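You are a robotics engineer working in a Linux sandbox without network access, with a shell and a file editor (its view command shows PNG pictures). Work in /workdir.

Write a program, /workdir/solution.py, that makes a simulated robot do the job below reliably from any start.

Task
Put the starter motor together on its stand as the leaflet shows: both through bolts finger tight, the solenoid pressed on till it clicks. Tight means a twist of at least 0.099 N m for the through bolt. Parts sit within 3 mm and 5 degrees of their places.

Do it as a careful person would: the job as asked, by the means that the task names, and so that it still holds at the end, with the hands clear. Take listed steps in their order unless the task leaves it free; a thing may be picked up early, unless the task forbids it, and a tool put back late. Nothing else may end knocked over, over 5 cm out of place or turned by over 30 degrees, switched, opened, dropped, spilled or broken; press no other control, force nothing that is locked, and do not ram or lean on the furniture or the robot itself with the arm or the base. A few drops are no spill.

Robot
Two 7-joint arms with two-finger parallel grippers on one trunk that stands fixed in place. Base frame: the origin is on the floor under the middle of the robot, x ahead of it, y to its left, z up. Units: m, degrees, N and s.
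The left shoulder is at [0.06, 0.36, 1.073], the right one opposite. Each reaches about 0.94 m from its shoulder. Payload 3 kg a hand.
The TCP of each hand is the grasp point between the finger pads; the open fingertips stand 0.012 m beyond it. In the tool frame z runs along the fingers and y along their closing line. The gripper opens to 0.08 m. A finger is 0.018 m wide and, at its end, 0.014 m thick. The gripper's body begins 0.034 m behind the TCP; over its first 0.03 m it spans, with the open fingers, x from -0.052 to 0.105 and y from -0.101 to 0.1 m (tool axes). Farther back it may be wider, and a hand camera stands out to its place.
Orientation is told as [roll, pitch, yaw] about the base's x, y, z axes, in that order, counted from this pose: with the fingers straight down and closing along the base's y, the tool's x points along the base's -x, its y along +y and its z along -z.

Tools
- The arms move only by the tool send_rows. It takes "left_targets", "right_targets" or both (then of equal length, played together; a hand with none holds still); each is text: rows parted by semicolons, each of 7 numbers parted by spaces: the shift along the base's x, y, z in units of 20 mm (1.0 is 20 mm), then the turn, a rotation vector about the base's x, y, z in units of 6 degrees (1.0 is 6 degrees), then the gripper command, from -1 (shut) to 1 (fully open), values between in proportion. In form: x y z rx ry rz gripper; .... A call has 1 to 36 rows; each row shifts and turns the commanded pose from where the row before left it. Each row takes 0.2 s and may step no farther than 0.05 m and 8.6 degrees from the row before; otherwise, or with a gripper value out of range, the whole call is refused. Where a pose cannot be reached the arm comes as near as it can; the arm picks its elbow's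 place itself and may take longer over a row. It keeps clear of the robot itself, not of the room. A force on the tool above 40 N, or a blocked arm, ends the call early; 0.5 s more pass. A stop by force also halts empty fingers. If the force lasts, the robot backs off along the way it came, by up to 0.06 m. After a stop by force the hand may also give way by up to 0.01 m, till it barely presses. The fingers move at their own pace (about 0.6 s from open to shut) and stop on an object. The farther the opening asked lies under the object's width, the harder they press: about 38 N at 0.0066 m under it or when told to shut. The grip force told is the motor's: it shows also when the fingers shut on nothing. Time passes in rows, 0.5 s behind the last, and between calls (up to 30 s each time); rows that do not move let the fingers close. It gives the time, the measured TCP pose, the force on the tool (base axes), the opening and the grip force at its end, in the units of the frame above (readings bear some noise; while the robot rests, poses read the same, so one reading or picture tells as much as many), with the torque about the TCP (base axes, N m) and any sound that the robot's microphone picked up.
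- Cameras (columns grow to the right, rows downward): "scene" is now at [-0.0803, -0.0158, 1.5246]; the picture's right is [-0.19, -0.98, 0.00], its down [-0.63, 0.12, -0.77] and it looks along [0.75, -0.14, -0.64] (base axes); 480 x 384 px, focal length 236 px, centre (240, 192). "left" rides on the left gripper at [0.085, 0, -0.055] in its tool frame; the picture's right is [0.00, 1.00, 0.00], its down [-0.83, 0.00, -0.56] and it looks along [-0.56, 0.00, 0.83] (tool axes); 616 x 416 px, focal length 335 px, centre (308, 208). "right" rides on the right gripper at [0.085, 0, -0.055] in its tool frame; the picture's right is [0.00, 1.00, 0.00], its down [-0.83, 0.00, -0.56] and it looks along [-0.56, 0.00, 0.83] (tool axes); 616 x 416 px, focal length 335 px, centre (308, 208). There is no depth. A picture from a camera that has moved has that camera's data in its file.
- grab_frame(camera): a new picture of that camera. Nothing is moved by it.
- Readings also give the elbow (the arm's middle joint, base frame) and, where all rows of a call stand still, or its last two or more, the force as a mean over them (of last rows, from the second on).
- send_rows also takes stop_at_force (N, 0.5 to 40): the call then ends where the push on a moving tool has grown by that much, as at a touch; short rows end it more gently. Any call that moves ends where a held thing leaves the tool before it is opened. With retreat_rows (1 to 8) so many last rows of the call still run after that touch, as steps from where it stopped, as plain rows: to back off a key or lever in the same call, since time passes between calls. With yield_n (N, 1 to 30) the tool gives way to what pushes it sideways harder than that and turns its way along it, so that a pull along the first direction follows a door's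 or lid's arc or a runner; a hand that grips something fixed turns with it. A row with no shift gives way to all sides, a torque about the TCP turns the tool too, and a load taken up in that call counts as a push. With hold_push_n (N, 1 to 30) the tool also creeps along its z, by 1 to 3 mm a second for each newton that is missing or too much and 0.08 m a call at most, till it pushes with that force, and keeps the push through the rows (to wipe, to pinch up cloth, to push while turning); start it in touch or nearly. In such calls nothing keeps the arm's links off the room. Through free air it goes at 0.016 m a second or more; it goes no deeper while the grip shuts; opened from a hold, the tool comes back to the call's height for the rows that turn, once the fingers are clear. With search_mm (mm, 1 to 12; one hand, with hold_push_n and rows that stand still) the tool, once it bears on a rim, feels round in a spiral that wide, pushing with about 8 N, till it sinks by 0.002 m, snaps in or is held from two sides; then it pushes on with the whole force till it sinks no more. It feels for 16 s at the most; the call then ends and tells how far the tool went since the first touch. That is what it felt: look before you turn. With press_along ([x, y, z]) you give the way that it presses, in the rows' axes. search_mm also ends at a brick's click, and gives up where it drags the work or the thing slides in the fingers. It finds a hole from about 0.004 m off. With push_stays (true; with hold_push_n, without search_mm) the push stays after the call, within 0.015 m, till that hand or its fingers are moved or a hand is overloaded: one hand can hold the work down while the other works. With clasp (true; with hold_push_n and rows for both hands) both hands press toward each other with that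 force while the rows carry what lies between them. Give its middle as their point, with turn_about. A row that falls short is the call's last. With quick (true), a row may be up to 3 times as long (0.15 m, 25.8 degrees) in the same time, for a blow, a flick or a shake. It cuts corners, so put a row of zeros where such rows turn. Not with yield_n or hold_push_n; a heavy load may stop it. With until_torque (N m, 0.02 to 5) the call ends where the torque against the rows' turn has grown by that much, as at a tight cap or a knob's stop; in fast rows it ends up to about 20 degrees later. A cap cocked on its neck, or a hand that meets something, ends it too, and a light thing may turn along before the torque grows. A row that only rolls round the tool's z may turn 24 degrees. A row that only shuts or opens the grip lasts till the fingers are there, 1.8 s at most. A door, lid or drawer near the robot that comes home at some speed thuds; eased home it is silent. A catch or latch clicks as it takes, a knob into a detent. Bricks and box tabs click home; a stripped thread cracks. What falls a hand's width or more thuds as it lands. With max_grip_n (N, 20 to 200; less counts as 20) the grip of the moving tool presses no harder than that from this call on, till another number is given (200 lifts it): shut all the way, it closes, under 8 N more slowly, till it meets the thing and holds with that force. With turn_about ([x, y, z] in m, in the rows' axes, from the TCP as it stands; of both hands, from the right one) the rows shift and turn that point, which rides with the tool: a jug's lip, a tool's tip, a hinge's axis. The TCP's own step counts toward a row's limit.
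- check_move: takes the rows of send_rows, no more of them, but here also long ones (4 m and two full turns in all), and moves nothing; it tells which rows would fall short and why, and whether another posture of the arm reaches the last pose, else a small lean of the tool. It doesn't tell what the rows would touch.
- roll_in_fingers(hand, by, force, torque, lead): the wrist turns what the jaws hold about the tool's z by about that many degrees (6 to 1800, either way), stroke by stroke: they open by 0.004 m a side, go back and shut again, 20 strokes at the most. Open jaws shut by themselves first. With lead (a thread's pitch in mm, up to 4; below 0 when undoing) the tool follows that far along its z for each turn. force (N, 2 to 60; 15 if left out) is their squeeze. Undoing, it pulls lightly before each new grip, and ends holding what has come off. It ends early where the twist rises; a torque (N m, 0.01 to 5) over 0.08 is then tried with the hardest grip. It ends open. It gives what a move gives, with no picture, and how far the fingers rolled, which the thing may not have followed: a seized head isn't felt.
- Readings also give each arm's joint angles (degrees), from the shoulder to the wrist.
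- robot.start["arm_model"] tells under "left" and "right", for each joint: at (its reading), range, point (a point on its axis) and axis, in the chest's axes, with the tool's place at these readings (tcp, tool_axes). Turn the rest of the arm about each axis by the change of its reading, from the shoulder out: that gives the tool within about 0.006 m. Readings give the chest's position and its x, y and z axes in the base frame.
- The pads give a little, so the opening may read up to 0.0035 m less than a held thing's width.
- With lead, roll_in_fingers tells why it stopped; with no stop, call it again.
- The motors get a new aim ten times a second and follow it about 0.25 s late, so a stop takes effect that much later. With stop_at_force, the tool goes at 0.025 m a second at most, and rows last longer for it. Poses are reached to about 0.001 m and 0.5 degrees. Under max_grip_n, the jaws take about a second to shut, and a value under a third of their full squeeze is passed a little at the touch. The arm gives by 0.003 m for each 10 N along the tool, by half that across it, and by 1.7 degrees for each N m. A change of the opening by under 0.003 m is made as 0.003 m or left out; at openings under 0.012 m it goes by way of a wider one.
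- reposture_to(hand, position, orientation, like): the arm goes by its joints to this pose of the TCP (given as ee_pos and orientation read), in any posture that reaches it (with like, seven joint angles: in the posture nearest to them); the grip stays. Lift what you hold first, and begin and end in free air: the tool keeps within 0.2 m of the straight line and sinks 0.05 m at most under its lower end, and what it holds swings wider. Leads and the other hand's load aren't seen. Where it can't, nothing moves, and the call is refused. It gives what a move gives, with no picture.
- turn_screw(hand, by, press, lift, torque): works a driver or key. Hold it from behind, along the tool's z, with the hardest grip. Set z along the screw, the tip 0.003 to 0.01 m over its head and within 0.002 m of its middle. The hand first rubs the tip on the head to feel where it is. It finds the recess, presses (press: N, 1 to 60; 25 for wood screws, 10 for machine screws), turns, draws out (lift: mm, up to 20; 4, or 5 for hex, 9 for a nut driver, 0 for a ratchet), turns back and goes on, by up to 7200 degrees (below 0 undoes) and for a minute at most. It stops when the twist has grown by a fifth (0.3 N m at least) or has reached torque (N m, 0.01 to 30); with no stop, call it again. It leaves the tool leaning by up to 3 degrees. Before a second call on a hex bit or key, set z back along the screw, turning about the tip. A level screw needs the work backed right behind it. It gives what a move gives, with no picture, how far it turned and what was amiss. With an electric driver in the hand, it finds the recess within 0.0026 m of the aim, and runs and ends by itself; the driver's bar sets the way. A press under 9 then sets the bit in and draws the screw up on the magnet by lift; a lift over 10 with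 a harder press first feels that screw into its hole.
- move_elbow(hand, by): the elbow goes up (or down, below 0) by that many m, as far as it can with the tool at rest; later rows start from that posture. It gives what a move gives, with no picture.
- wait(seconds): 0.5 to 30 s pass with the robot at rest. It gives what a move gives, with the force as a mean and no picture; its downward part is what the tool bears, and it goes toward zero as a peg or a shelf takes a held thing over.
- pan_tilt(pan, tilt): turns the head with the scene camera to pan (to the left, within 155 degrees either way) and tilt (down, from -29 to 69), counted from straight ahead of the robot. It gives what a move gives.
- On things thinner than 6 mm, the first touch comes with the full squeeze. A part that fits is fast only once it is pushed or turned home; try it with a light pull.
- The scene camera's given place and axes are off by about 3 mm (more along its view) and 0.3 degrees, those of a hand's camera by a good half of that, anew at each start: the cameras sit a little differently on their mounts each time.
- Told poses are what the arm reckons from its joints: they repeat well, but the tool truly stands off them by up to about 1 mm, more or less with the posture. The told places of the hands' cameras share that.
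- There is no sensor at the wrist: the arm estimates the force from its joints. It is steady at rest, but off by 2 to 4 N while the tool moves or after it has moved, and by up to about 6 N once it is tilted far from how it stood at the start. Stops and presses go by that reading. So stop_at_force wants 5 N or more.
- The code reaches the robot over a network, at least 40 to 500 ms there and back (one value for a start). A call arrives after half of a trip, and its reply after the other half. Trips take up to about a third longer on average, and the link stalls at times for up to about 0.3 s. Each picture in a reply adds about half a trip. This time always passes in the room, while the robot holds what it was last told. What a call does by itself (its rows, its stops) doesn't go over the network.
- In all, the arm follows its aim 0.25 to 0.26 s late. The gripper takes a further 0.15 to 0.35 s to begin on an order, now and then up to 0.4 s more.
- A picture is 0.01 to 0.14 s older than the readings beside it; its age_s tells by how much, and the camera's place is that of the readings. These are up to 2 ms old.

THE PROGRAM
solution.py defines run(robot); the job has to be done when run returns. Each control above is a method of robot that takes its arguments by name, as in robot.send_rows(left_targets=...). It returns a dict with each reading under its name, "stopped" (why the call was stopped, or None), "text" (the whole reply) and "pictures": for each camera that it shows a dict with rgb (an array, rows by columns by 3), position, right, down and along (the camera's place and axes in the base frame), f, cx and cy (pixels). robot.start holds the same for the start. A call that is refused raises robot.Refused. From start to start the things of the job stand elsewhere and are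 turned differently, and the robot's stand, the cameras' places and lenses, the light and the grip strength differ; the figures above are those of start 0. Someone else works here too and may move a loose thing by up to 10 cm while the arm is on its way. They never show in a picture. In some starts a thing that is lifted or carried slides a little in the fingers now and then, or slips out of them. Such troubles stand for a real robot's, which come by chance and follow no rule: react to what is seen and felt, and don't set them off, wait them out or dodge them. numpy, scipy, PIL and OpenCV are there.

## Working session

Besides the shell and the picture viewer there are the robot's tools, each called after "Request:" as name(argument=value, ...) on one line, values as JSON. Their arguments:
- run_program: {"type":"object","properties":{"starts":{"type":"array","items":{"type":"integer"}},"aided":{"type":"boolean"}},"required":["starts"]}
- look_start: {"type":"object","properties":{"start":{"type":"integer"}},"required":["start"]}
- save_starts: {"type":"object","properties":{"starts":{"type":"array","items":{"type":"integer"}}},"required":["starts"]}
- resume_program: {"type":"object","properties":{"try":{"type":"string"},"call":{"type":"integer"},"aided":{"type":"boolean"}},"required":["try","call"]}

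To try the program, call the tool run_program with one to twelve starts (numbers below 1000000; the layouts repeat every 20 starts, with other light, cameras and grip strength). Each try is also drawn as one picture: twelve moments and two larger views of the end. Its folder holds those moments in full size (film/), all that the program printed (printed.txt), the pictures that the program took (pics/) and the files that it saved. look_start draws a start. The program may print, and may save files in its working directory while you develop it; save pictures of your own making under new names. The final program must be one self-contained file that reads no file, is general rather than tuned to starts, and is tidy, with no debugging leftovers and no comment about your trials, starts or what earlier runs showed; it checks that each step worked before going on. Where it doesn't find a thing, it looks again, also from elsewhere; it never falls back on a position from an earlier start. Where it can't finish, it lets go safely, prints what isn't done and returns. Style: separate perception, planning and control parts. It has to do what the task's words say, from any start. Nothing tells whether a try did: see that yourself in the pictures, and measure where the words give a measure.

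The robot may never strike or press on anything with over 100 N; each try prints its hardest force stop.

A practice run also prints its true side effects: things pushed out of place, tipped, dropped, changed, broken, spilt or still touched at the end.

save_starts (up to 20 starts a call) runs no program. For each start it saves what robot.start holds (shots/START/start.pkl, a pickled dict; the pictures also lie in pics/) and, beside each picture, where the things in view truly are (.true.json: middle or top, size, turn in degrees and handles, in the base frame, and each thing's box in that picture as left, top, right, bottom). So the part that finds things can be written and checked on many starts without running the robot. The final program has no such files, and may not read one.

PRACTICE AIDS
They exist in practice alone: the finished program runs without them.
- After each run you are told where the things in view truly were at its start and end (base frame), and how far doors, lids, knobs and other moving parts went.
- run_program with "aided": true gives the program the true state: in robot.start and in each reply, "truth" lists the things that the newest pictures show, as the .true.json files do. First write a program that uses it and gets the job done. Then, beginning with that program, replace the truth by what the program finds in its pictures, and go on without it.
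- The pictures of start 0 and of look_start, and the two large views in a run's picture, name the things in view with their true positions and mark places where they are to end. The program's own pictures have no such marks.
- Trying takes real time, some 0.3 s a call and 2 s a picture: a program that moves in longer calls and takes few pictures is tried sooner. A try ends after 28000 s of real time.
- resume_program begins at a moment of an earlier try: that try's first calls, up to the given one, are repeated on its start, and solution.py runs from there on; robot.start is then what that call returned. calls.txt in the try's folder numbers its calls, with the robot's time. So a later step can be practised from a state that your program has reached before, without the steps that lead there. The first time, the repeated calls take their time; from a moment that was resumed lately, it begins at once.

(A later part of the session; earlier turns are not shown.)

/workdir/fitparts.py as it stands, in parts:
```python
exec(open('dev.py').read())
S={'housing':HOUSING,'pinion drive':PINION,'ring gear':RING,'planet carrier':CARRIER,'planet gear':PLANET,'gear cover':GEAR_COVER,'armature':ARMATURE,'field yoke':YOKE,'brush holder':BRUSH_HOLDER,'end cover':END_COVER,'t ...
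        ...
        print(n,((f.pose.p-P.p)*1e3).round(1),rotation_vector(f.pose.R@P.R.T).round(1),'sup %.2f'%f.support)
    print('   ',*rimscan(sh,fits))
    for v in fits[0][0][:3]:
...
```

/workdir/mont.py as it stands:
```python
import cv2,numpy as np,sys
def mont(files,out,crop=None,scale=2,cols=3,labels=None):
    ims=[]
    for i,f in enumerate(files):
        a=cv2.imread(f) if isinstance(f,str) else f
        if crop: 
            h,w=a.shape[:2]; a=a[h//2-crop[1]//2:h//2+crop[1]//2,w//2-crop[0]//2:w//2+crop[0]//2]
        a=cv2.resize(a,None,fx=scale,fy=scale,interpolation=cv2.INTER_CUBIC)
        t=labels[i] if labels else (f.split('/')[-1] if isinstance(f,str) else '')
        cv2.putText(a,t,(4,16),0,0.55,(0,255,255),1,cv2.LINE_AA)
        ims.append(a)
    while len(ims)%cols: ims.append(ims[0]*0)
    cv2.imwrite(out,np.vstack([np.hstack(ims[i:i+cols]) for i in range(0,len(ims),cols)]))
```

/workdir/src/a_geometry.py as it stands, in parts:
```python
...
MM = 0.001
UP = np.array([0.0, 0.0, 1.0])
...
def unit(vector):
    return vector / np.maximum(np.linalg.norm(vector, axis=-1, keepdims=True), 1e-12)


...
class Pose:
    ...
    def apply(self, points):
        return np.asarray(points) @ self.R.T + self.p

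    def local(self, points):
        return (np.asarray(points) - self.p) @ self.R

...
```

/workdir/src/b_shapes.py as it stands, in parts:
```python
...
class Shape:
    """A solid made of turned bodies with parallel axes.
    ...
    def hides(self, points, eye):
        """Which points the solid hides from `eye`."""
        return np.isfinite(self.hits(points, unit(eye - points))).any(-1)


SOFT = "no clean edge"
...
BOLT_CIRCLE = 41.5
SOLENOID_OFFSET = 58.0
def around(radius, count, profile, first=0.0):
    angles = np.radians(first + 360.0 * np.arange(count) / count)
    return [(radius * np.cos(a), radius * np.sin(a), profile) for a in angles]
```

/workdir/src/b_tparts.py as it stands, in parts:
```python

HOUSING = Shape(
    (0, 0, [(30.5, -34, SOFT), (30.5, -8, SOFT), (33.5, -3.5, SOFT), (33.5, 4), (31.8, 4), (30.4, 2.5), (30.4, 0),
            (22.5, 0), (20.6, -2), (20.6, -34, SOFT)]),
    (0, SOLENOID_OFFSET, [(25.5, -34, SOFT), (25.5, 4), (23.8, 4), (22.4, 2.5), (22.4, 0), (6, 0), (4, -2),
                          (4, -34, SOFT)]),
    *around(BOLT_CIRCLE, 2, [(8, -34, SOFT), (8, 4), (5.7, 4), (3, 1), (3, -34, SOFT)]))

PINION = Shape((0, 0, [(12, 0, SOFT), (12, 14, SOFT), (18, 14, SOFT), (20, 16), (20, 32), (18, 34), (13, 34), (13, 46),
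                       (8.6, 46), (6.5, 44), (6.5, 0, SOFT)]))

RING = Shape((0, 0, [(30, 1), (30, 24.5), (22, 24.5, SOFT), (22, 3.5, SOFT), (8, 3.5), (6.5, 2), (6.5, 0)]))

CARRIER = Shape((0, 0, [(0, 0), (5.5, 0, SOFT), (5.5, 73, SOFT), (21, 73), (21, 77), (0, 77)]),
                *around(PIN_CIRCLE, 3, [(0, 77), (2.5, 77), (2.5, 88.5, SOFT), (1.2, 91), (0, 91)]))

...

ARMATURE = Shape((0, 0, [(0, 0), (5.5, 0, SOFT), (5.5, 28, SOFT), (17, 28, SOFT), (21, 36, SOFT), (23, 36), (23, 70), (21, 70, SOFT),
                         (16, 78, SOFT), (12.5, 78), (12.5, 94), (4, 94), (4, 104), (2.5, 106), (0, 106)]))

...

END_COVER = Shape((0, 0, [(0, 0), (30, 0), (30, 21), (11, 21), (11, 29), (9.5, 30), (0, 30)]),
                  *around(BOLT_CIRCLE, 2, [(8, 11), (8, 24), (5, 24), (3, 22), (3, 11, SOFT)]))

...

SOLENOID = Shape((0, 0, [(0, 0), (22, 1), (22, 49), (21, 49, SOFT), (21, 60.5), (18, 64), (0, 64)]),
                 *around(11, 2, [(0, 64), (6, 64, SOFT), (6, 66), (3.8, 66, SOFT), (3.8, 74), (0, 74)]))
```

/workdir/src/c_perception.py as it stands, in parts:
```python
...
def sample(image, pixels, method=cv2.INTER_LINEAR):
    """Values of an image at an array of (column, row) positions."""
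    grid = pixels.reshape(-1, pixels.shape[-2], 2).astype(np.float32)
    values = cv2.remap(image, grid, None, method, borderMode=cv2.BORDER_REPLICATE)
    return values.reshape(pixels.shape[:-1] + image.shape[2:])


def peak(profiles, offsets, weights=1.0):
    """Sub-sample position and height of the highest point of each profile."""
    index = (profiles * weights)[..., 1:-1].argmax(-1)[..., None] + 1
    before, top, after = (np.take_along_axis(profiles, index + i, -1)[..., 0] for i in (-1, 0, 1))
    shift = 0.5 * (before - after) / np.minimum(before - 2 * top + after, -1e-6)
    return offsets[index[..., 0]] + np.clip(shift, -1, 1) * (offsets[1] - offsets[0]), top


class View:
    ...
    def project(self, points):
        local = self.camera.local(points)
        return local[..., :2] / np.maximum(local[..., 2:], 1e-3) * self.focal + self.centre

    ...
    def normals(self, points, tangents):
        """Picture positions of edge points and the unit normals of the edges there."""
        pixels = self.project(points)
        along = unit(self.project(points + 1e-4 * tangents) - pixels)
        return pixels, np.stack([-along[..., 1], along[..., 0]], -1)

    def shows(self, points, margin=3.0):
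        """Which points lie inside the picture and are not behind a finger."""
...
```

View /workdir/v/a.png

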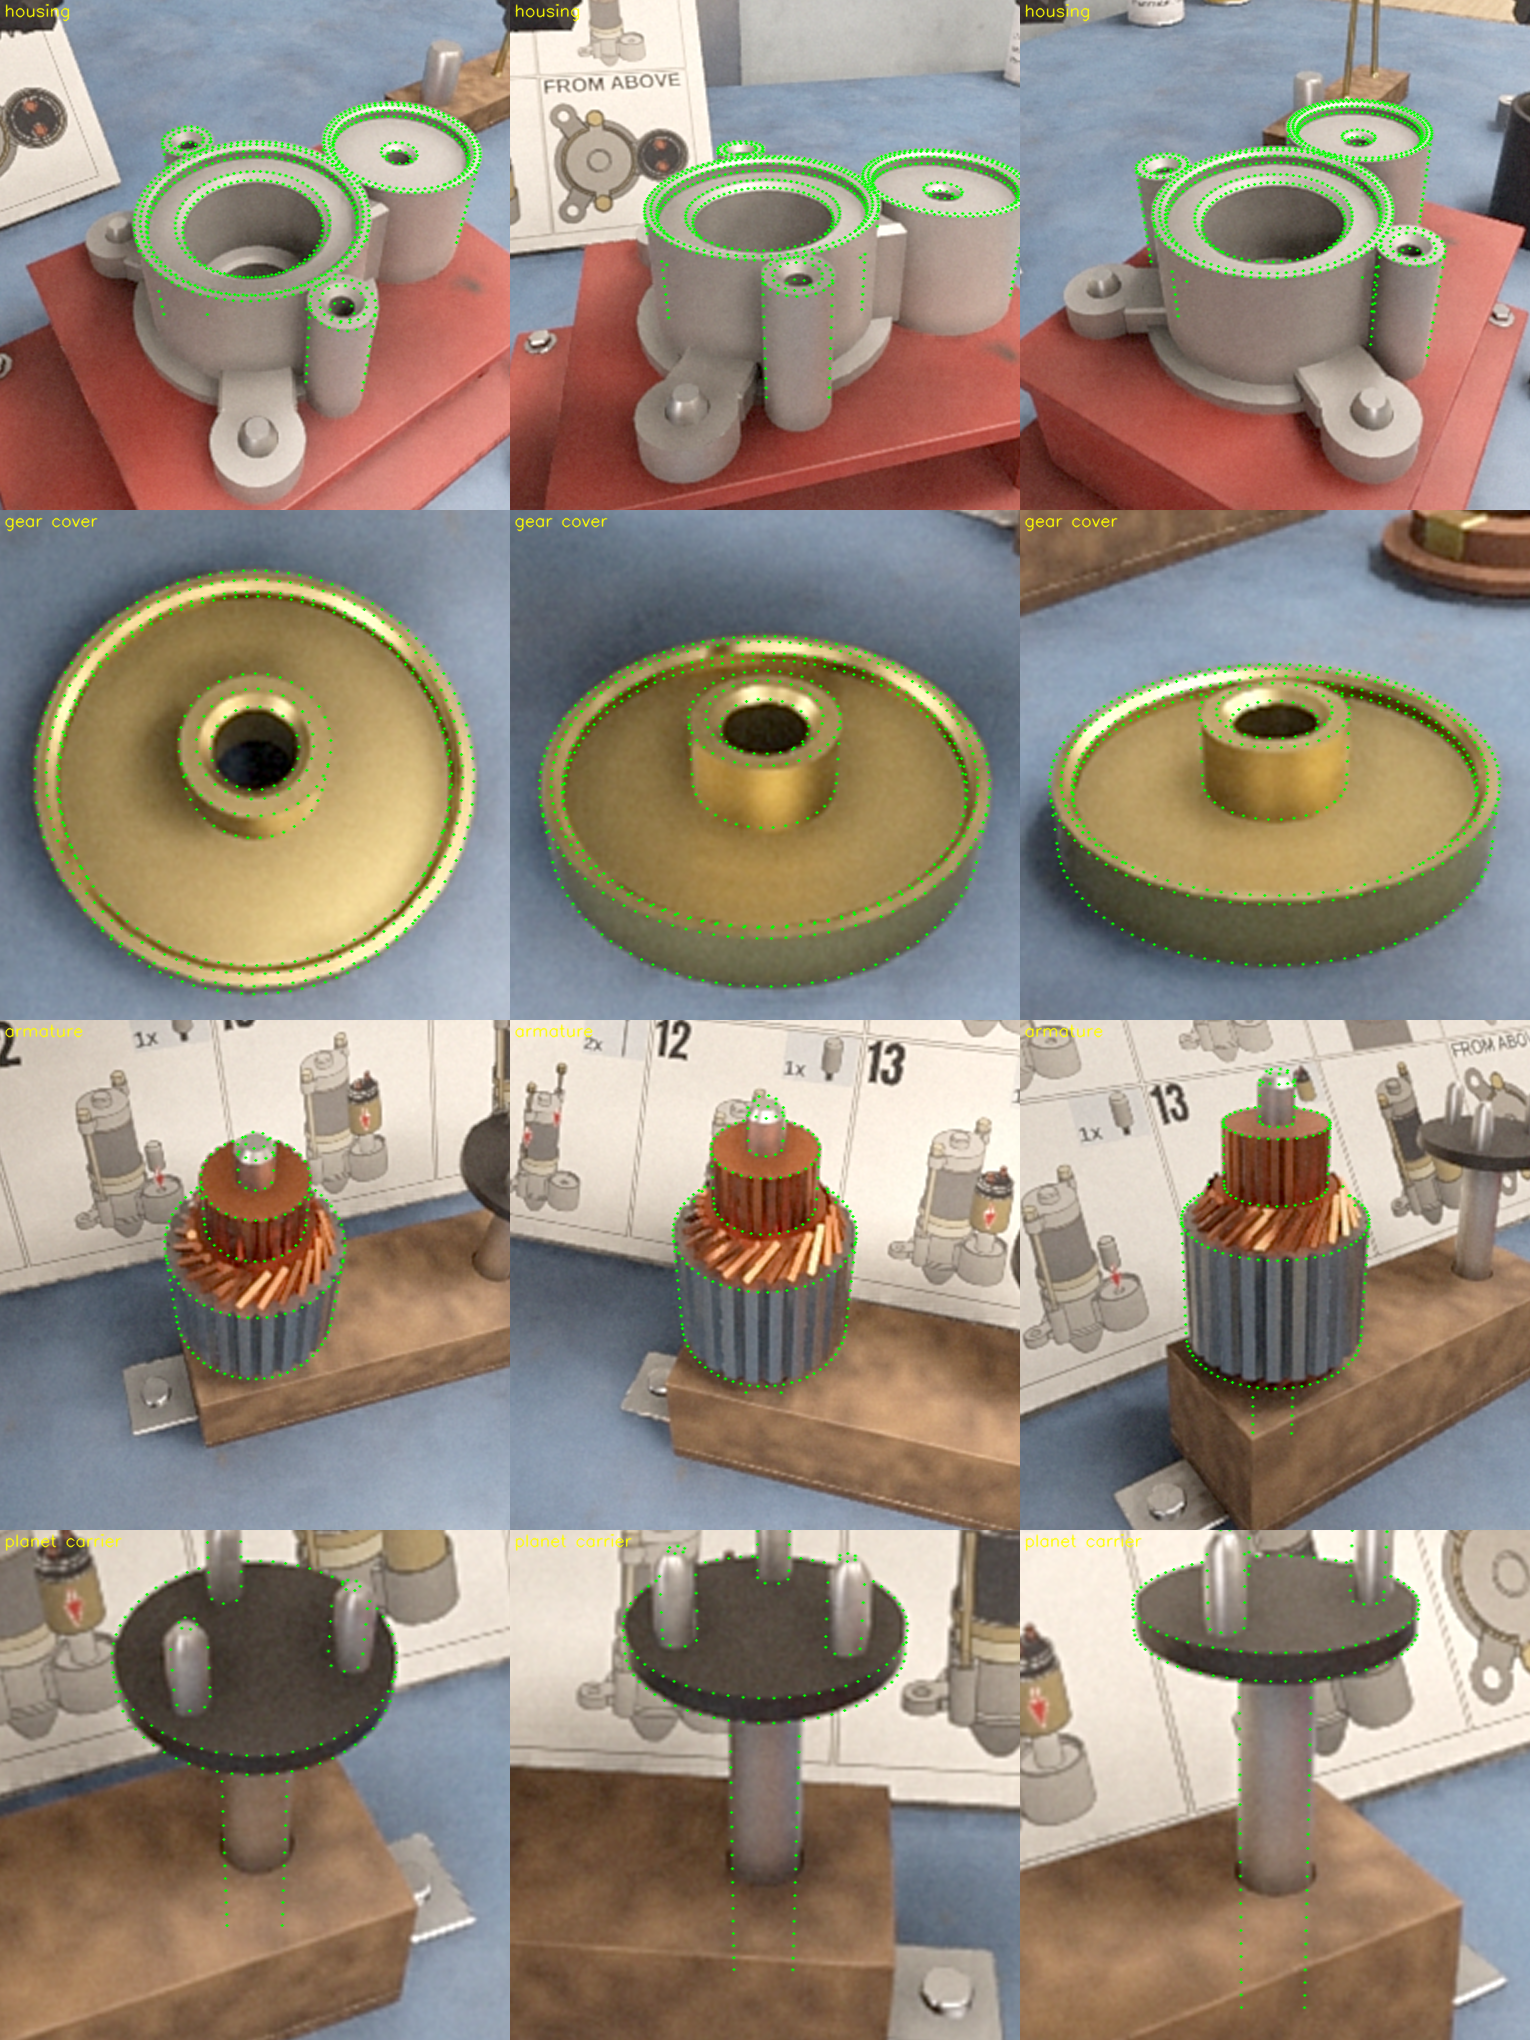

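```bash
cd /workdir; cat > rimfit.py <<'EOF'
def _gaps(v,p,t,span):
    px,nn=v.normals(p,t); off=np.arange(-span-1,span+1.01,.5)
    line=px[:,None]+nn[:,None]*off[:,None]
    tone=sum(sample(v.tone,line+s*nn[:,None,::-1]*[-1,1],cv2.INTER_CUBIC) for s in(-1.,0.,1.))/3
    st=np.linalg.norm(tone[:,2:]-tone[:,:-2],axis=-1)
    cr=np.pad((st[:,1:-1]>=st[:,:-2])&(st[:,1:-1]>=st[:,2:]),((0,0),(1,1)))
    g,h=peak(st,off[1:-1],cr*np.exp(-(off[1:-1]/span)**2)); return px,nn,g,cr.any(1)*h**2/(h**2+.15)
def rimfit(sh,fits,others=lambda P:()):
    out=[]; seen=set()
    items=[('rim',q) for q in sh.rims]+[('wall',q) for q in sh.faces if q[5]-q[3]>2.9*MM]
    keyf=lambda k,q:(k,round(np.hypot(q[0],q[1]),5),*q[2:])
    for kind,q0 in items:
        if keyf(kind,q0) in seen: continue
        seen.add(keyf(kind,q0)); same=[q for k,q in items if keyf(k,q)==keyf(kind,q0)]; d=np.zeros(3); ok=True
        for span in (2.5,2,1.5,1.5):
            J=[];G=[];W=[]
            for vs,P in fits:
              for v in vs:
                eye=P.local(v.camera.p)
                for q in same:
                    c=np.array([q[0],q[1],0]); cu=unit(c)
                    if kind=='rim':
                        a=np.linspace(0,6.283,int(40+q[2]*3000)); rad=np.stack([np.cos(a),np.sin(a),0*a],-1); p=c+q[2]*rad+[0,0,q[3]]; t=np.cross(UP,rad)
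                    else:
                        ra=q[2]/np.hypot(*(eye-c)[:2])
                        if ra>=1: continue
                        a=np.repeat(np.arctan2(*(eye-c)[1::-1])+np.array([-1,1])*np.arccos(ra),12); s=np.tile(np.linspace(.1,.9,12),2)[:,None]
                        rad=np.stack([np.cos(a),np.sin(a),0*a],-1); p=c+(q[2]+s*(q[4]-q[2]))*rad+UP*(q[3]+s*(q[5]-q[3])); t=unit((q[4]-q[2])*rad+UP*(q[5]-q[3]))
                    k=v.shows(P.apply(p))&~sh.hides(p,eye)
                    for o,op in others(P): k&=~o.hides(op.local(P.apply(p)),op.local(v.camera.p))
                    if k.sum()<3: continue
                    rad=rad[k]; mo=[rad,UP+0*rad,cu+0*rad]; p=p[k]+sum(MM*x*m for x,m in zip(d,mo))
                    px,nn,g,w=_gaps(v,P.apply(p),t[k]@P.R.T,span)
                    J.append(np.stack([((v.project(P.apply(p+1e-5*m))-px)*nn).sum(-1)*100 for m in mo],-1)); G.append(g); W.append(w)
            if not J: ok=False; break
            J,G,W=map(np.concatenate,(J,G,W)); r=G
            for _ in range(4):
                w=W/(1+(r/(span/2.5))**2)**2; x=np.linalg.solve(J.T@(J*w[:,None])+np.eye(3)*3,J.T@(w*G)); r=G-J@x
            d+=x
        if not ok: continue
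        s='%.2f'%np.mean(W*(abs(r)<.8)); c=' c%+.1f'%d[2] if np.hypot(*q0[:2])>0 else ''
        out.append(('(%.1f,%.1f>%.1f,%.1f%s:%s)'%(q0[2]*1e3,q0[3]*1e3,q0[2]*1e3+d[0],q0[3]*1e3+d[1],c,s)) if kind=='rim' else '[wall %.1f@%.0f>%.1f%s:%s]'%(q0[2]*1e3,q0[3]*1e3,q0[2]*1e3+d[0],c,s))
    return out
EOF
sed -i "s/^exec(open('dev.py').read())/exec(open('dev.py').read()); exec(open('rimfit.py').read())/; s/\*rimscan(sh,fits)/*rimfit(sh,fits)/" fitparts.py
python3 - <<'EOF'
s=open('src/b_tparts.py').read()
s=s[:s.index('HOUSING')]+'''HOUSING = Shape(
    (0, 0, [(33.9, -30, SOFT), (33.9, 4), (32, 4), (30.7, 2.3), (30.7, 0),
            (23, 0), (20.7, -2.8), (20.7, -30, SOFT)]),
    (0, SOLENOID_OFFSET, [(26, -34, SOFT), (26, 4), (24, 4), (22.7, 2.3), (22.7, 0), (6.2, 0), (4.5, -2.6),
                          (4.5, -34, SOFT)]),
    *around(BOLT_CIRCLE, 2, [(8.5, -34, SOFT), (8.5, 4), (5.7, 4), (3.2, 1.6), (3.2, -34, SOFT)]))
'''+s[s.index('\nPINION'):]
s=s.replace("(20, 16), (20, 32), (18, 34)","(20, 17), (20, 32.3), (18.3, 34)")
s=s.replace("(8, 3.5), (6.5, 2), (6.5, 0)","(8, 4.5), (6.5, 3.3), (6.5, 0)").replace("(22, 3.5, SOFT)","(22, 4.5, SOFT)")
s=s.replace("(5.5, 0, SOFT), (5.5, 73, SOFT)","(6, 0, SOFT), (6, 73, SOFT)").replace("(2.5, 77), (2.5, 88.5, SOFT), (1.2, 91)","(2.7, 77), (2.7, 88, SOFT), (1.5, 91)")
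s=s.replace("(23, 36), (23, 70)","(23, 37.5), (23, 70)").replace("(4, 94), (4, 104), (2.5, 106)","(4.5, 94), (4.5, 103.5), (3, 106)").replace("(12.5, 78), (12.5, 94)","(12.7, 78), (12.7, 94)")
s=s.replace("(8, 11), (8, 24), (5, 24), (3, 22), (3, 11, SOFT)","(8.5, 10), (8.5, 24), (5.3, 24), (3.2, 22.3), (3.2, 10, SOFT)").replace("(30, 21), (11, 21), (11, 29), (9.5, 30)","(30, 20), (11, 20), (11, 28.5), (9.5, 30)").replace("(8.5, 10), (8.5, 24), (5.3, 24), (3.2, 22.3)","(8.5, 9), (8.5, 23), (5.3, 23), (3.2, 21.3)")
s=s.replace("(21, 60.5), (18, 64), (0, 64)","(21, 59.5), (18, 63), (0, 63)").replace("(0, 64), (6, 64, SOFT), (6, 66)","(0, 63), (5.6, 63, SOFT), (5.6, 66)")
open('src/b_tparts.py','w').write(s)
EOF
python3 fitparts.py;python3 fitparts.py end_cover solenoid field_yoke through_bolt >/dev/null
```

```text
housing [-0.4  0.3 -1. ] [ 0.   0.  -0.1] sup 0.59
housing [0.6 0.5 0.6] [ 0. -0. -0.] sup 0.63
housing [ 0.   0.6 -0.4] [ 0.   0.  -0.1] sup 0.63
    (33.9,4.0>34.0,4.2:0.77) (32.0,4.0>31.7,4.2:0.71) (30.7,2.3>30.6,2.6:0.83) (30.7,0.0>30.5,-0.7:0.85) (23.0,0.0>22.9,-0.6:0.74) (20.7,-2.8>20.8,-2.9:0.94) (26.0,4.0>26.1,4.0 c+0.0:0.87) (24.0,4.0>23.7,4.1 c-0.0:0.68) (22.7,2.3>22.5,2.5 c-0.0:0.85) (22.7,0.0>22.6,-1.0 c+0.1:0.81) (6.2,0.0>6.0,-0.8 c-0.0:0.75) (4.5,-2.6>4.5,-2.6 c-0.0:0.92) (8.5,4.0>8.5,4.2 c-0.5:0.71) (5.7,4.0>5.5,4.3 c-0.5:0.78) (3.2,1.6>3.1,1.9 c-0.5:0.92) [wall 33.9@-30>34.0:0.71] [wall 26.0@-34>26.1 c-0.1:0.83] [wall 8.5@-34>8.5 c-0.3:0.76]
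pinion drive [-1.1  0.6 -0.1] [ 0.  0. -0.] sup 0.71
pinion drive [0.6 0.  0.3] [ 0. -0.  0.] sup 0.68
    (20.0,17.0>19.9,17.6:0.84) (20.0,32.3>19.8,32.1:0.85) (18.3,34.0>18.4,34.2:0.63) (13.0,34.0>13.0,34.1:0.63) (13.0,46.0>13.0,45.9:0.87) (8.6,46.0>8.7,46.2:0.83) (6.5,44.0>6.4,43.8:0.95) [wall 20.0@17>19.7:0.74] [wall 13.0@34>13.0:0.84]
ring gear [-0.9  0.1  0. ] [ 0. -0.  0.] sup 0.90
ring gear [-0.4 -0.4  0.5] [ 0. -0.  0.] sup 0.89
    (30.0,1.0>30.0,0.9:0.98) (30.0,24.5>30.1,24.5:0.96) (8.0,4.5>8.2,4.9:0.61) (6.5,3.3>6.5,3.4:0.95) (6.5,0.0>6.8,-0.2:0.78) [wall 30.0@1>30.0:0.93]
planet carrier [-1.   0.3 -1. ] [ 0.1  0.4 -0.3] sup 0.61
    (21.0,73.0>20.6,72.8:0.88) (21.0,77.0>20.9,76.9:0.87) (2.7,77.0>2.7,77.0 c+0.7:0.73) (1.5,91.0>1.3,90.7 c+0.7:0.66) [wall 6.0@0>5.9:0.51] [wall 21.0@73>20.6:0.94] [wall 2.7@77>2.8 c+0.8:0.69] [wall 2.7@88>2.5 c+0.2:0.64]
planet gear [1.1 0.3 0.2] [-0. -0. -0.] sup 0.57
planet gear [-0.4  0.4  0.2] [0. 0. 0.] sup 0.60
    (8.7,0.0>8.8,0.4:0.61) (8.7,13.0>8.8,12.5:0.50) (3.0,13.0>3.1,13.2:0.95) [wall 8.7@0>9.0:0.96]
gear cover [-0.5 -0.4  0.4] [ 0. -0.  0.] sup 0.67
gear cover [0.8 0.3 0.5] [-0. -0.  0.] sup 0.59
    (33.5,0.0>33.4,-0.5:0.74) (33.5,10.0>33.5,10.3:0.74) (31.8,10.0>31.7,10.3:0.70) (30.4,8.5>30.5,8.6:0.73) (30.4,7.0>30.6,6.4:0.62) (11.0,7.0>11.0,6.4:0.69) (11.0,19.0>11.0,18.4:0.73) (8.5,19.0>8.0,18.6:0.77) (6.5,17.0>6.3,16.6:0.89) [wall 33.5@0>33.5:0.70] [wall 11.0@7>10.9:0.62]
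armature [-0.2  0.2  0.2] [ 0.1 -0.3 -0. ] sup 0.60
    (23.0,37.5>22.9,38.0:0.63) (23.0,70.0>22.7,70.1:0.59) (12.7,78.0>12.6,77.5:0.64) (12.7,94.0>12.7,94.0:0.91) (4.5,94.0>4.6,94.3:0.73) (4.5,103.5>4.6,103.1:0.84) (3.0,106.0>2.9,105.2:0.79) [wall 5.5@0>5.8:0.16] [wall 23.0@38>22.9:0.59] [wall 21.0@70>21.1:0.47] [wall 12.7@78>12.8:0.76] [wall 4.5@94>4.4:0.70]
field yoke [ 0.8  0.4 -0. ] [ 0. -0. -0.] sup 0.61
field yoke [-0.   0.6 -0.6] [ 0. -0.  0.] sup 0.53
    (30.0,1.0>29.9,1.6:0.89) (30.0,68.0>29.9,67.4:0.66) (27.0,68.0>26.8,68.5:0.67) [wall 30.0@1>30.0:0.70]
brush holder [-0.3  0.2 -0.6] [0. 0. 0.] sup 0.85
    (30.0,4.0>29.9,4.0:0.82) (30.0,7.0>29.9,6.8:0.91) (23.0,7.0>23.0,7.2:0.88) (23.0,16.0>23.0,15.8:0.81) (13.5,16.0>13.5,16.0:0.94) [wall 30.0@4>29.9:0.91] [wall 23.0@7>22.7:0.75]
end cover [ 0.7  0.3 -0.4] [ 0.   0.  -0.3] sup 0.63
end cover [ 0.6  0.3 -1.1] [ 0.  -0.  -0.5] sup 0.58
    (30.0,0.0>30.0,0.8:0.63) (30.0,20.0>30.1,19.8:0.82) (11.0,20.0>11.0,19.8:0.84) (11.0,28.5>11.0,28.7:0.77) (9.5,30.0>9.0,31.0:0.64) (8.5,9.0>8.5,6.7 c-0.5:0.67) (8.5,23.0>8.6,22.8 c-0.4:0.84) (5.3,23.0>4.9,23.1 c-0.4:0.72) (3.2,21.3>3.3,21.3 c-0.4:0.88) [wall 30.0@0>30.1:0.74] [wall 11.0@20>11.0:0.64] [wall 8.5@9>8.5 c-0.5:0.70]
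through bolt [0.9 0.4 0.2] [0.1 0.1 0. ] sup 0.61
through bolt [-0.5  1.2 -0.1] [0.3 0.2 0. ] sup 0.60
    (8.0,123.0>7.8,124.4:0.86) (8.0,125.0>7.9,124.6:0.79) (7.0,135.0>6.7,135.4:0.65) [wall 2.5@0>2.6:0.82] [wall 7.0@125>7.5:0.68]
solenoid plunger [ 1.6 -0.2  0.3] [0. 0. 0.] sup 0.59
solenoid plunger [0.  0.4 0.2] [ 0. -0.  0.] sup 0.53
    (10.0,15.0>9.9,15.3:0.69) (10.0,47.0>9.8,47.2:0.46) (7.5,50.0>8.0,49.6:0.72) [wall 3.5@0>3.4:0.23] [wall 10.0@15>10.0:0.83] [wall 10.0@47>10.9:0.50]
solenoid [ 0.6  0.6 -0.2] [ 0.  -0.   0.6] sup 0.70
solenoid [-0.2  1.1 -0.6] [ 0.  -0.   1.1] sup 0.64
    (22.0,1.0>21.7,1.5:0.84) (22.0,49.0>22.0,49.1:0.65) (21.0,59.5>20.9,59.4:0.78) (18.0,63.0>18.0,62.8:0.80) (5.6,66.0>5.8,65.6 c-0.1:0.65) (3.8,74.0>3.7,74.4 c-0.0:0.76) [wall 22.0@1>21.8:0.74] [wall 21.0@49>20.8:0.88] [wall 21.0@60>21.5:0.26] [wall 5.6@63>5.5 c-0.5:0.62] [wall 3.8@66>3.6 c-0.1:0.71]
```

View /workdir/v/a.png

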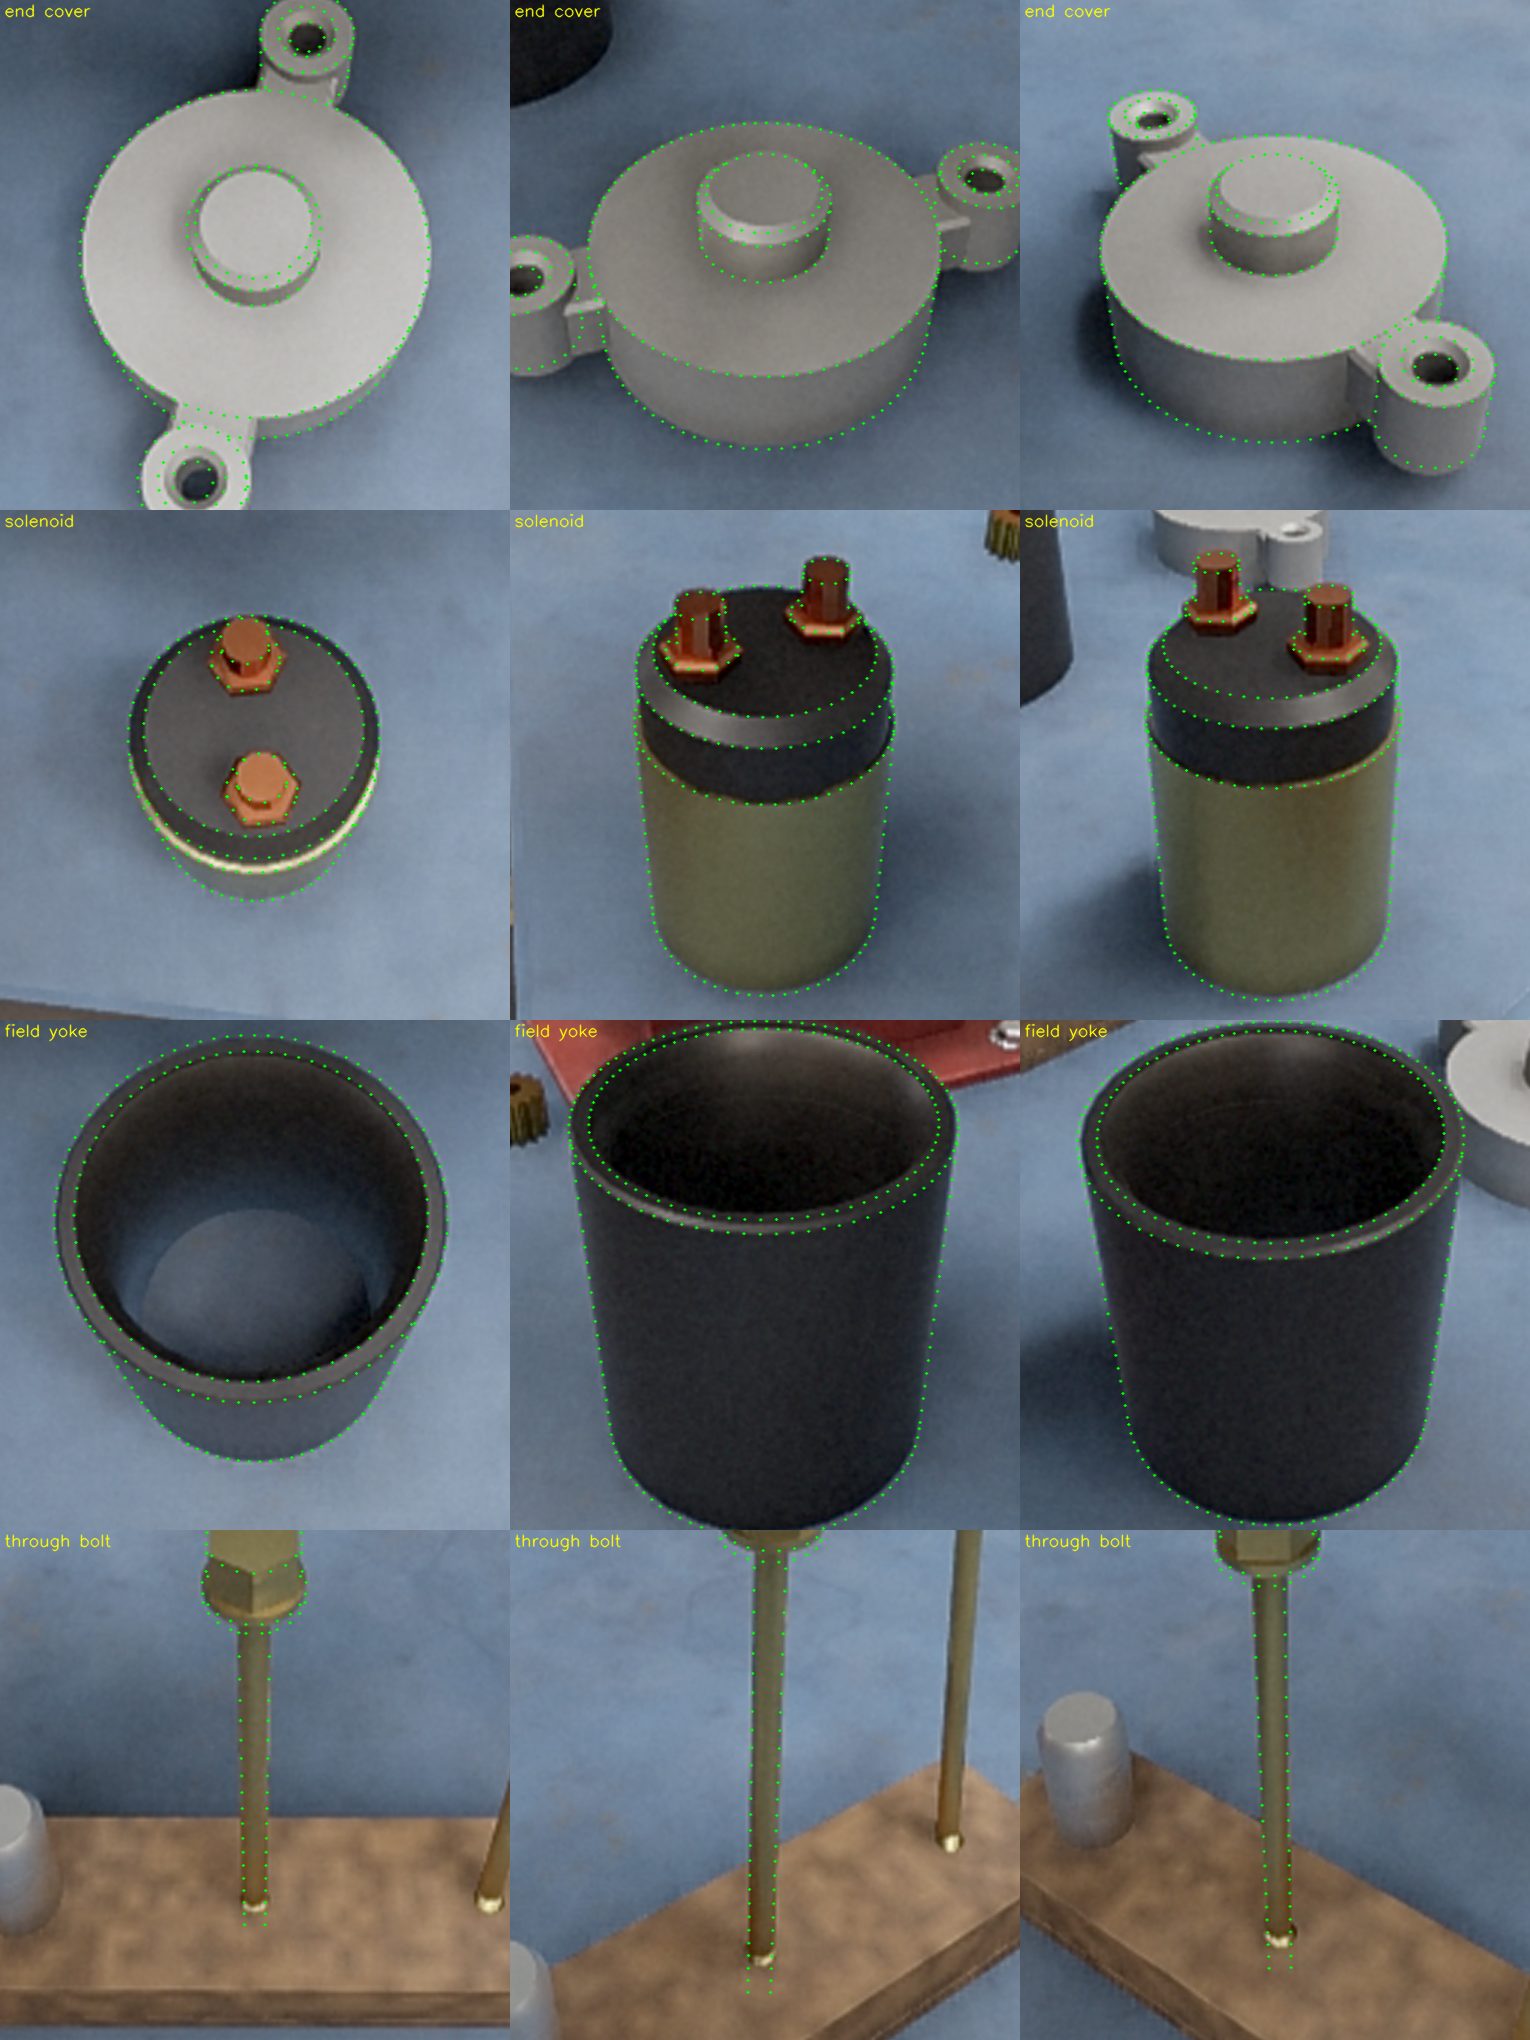

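```bash
cd /workdir; ls -la; ls src runs
```

```text
total 96
drwxr-xr-x  8 agent agent  4096 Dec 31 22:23 .
drwxr-xr-x 22 root  root   4096 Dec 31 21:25 ..
-rw-r--r--  1 agent agent  2660 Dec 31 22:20 body.py
-rw-r--r--  1 agent agent  1290 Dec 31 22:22 dev.py
-rw-r--r--  1 agent agent  3470 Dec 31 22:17 fingcal.py
-rw-r--r--  1 agent agent  3398 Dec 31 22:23 fitparts.py
-rw-r--r--  1 agent agent  1116 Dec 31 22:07 handview.py
-rw-r--r--  1 agent agent  1939 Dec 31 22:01 lib0.py
-rw-r--r--  1 agent agent   681 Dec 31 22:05 mont.py
drwxr-xr-x  2 agent agent  4096 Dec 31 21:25 pics
-rw-r--r--  1 agent agent  2821 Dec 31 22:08 prof.py
-rw-r--r--  1 agent agent  2797 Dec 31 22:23 rimfit.py
drwxr-xr-x 11 agent agent  4096 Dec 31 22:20 runs
drwxr-xr-x 62 agent agent  4096 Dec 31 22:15 shots
-rw-r--r--  1 agent agent 24414 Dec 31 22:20 solution.py
drwxr-xr-x  2 agent agent  4096 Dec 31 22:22 src
drwxr-xr-x  3 agent agent  4096 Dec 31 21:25 start0
drwxr-xr-x  2 agent agent  4096 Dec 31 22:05 v
runs:
002_start1
003_start0
004_start0
005_start0
006_start0
009_start3
010_start1
010_start8
011_start1

src:
a_geometry.py
b_shapes.py
b_tparts.py
c_perception.py
e_control.py
```

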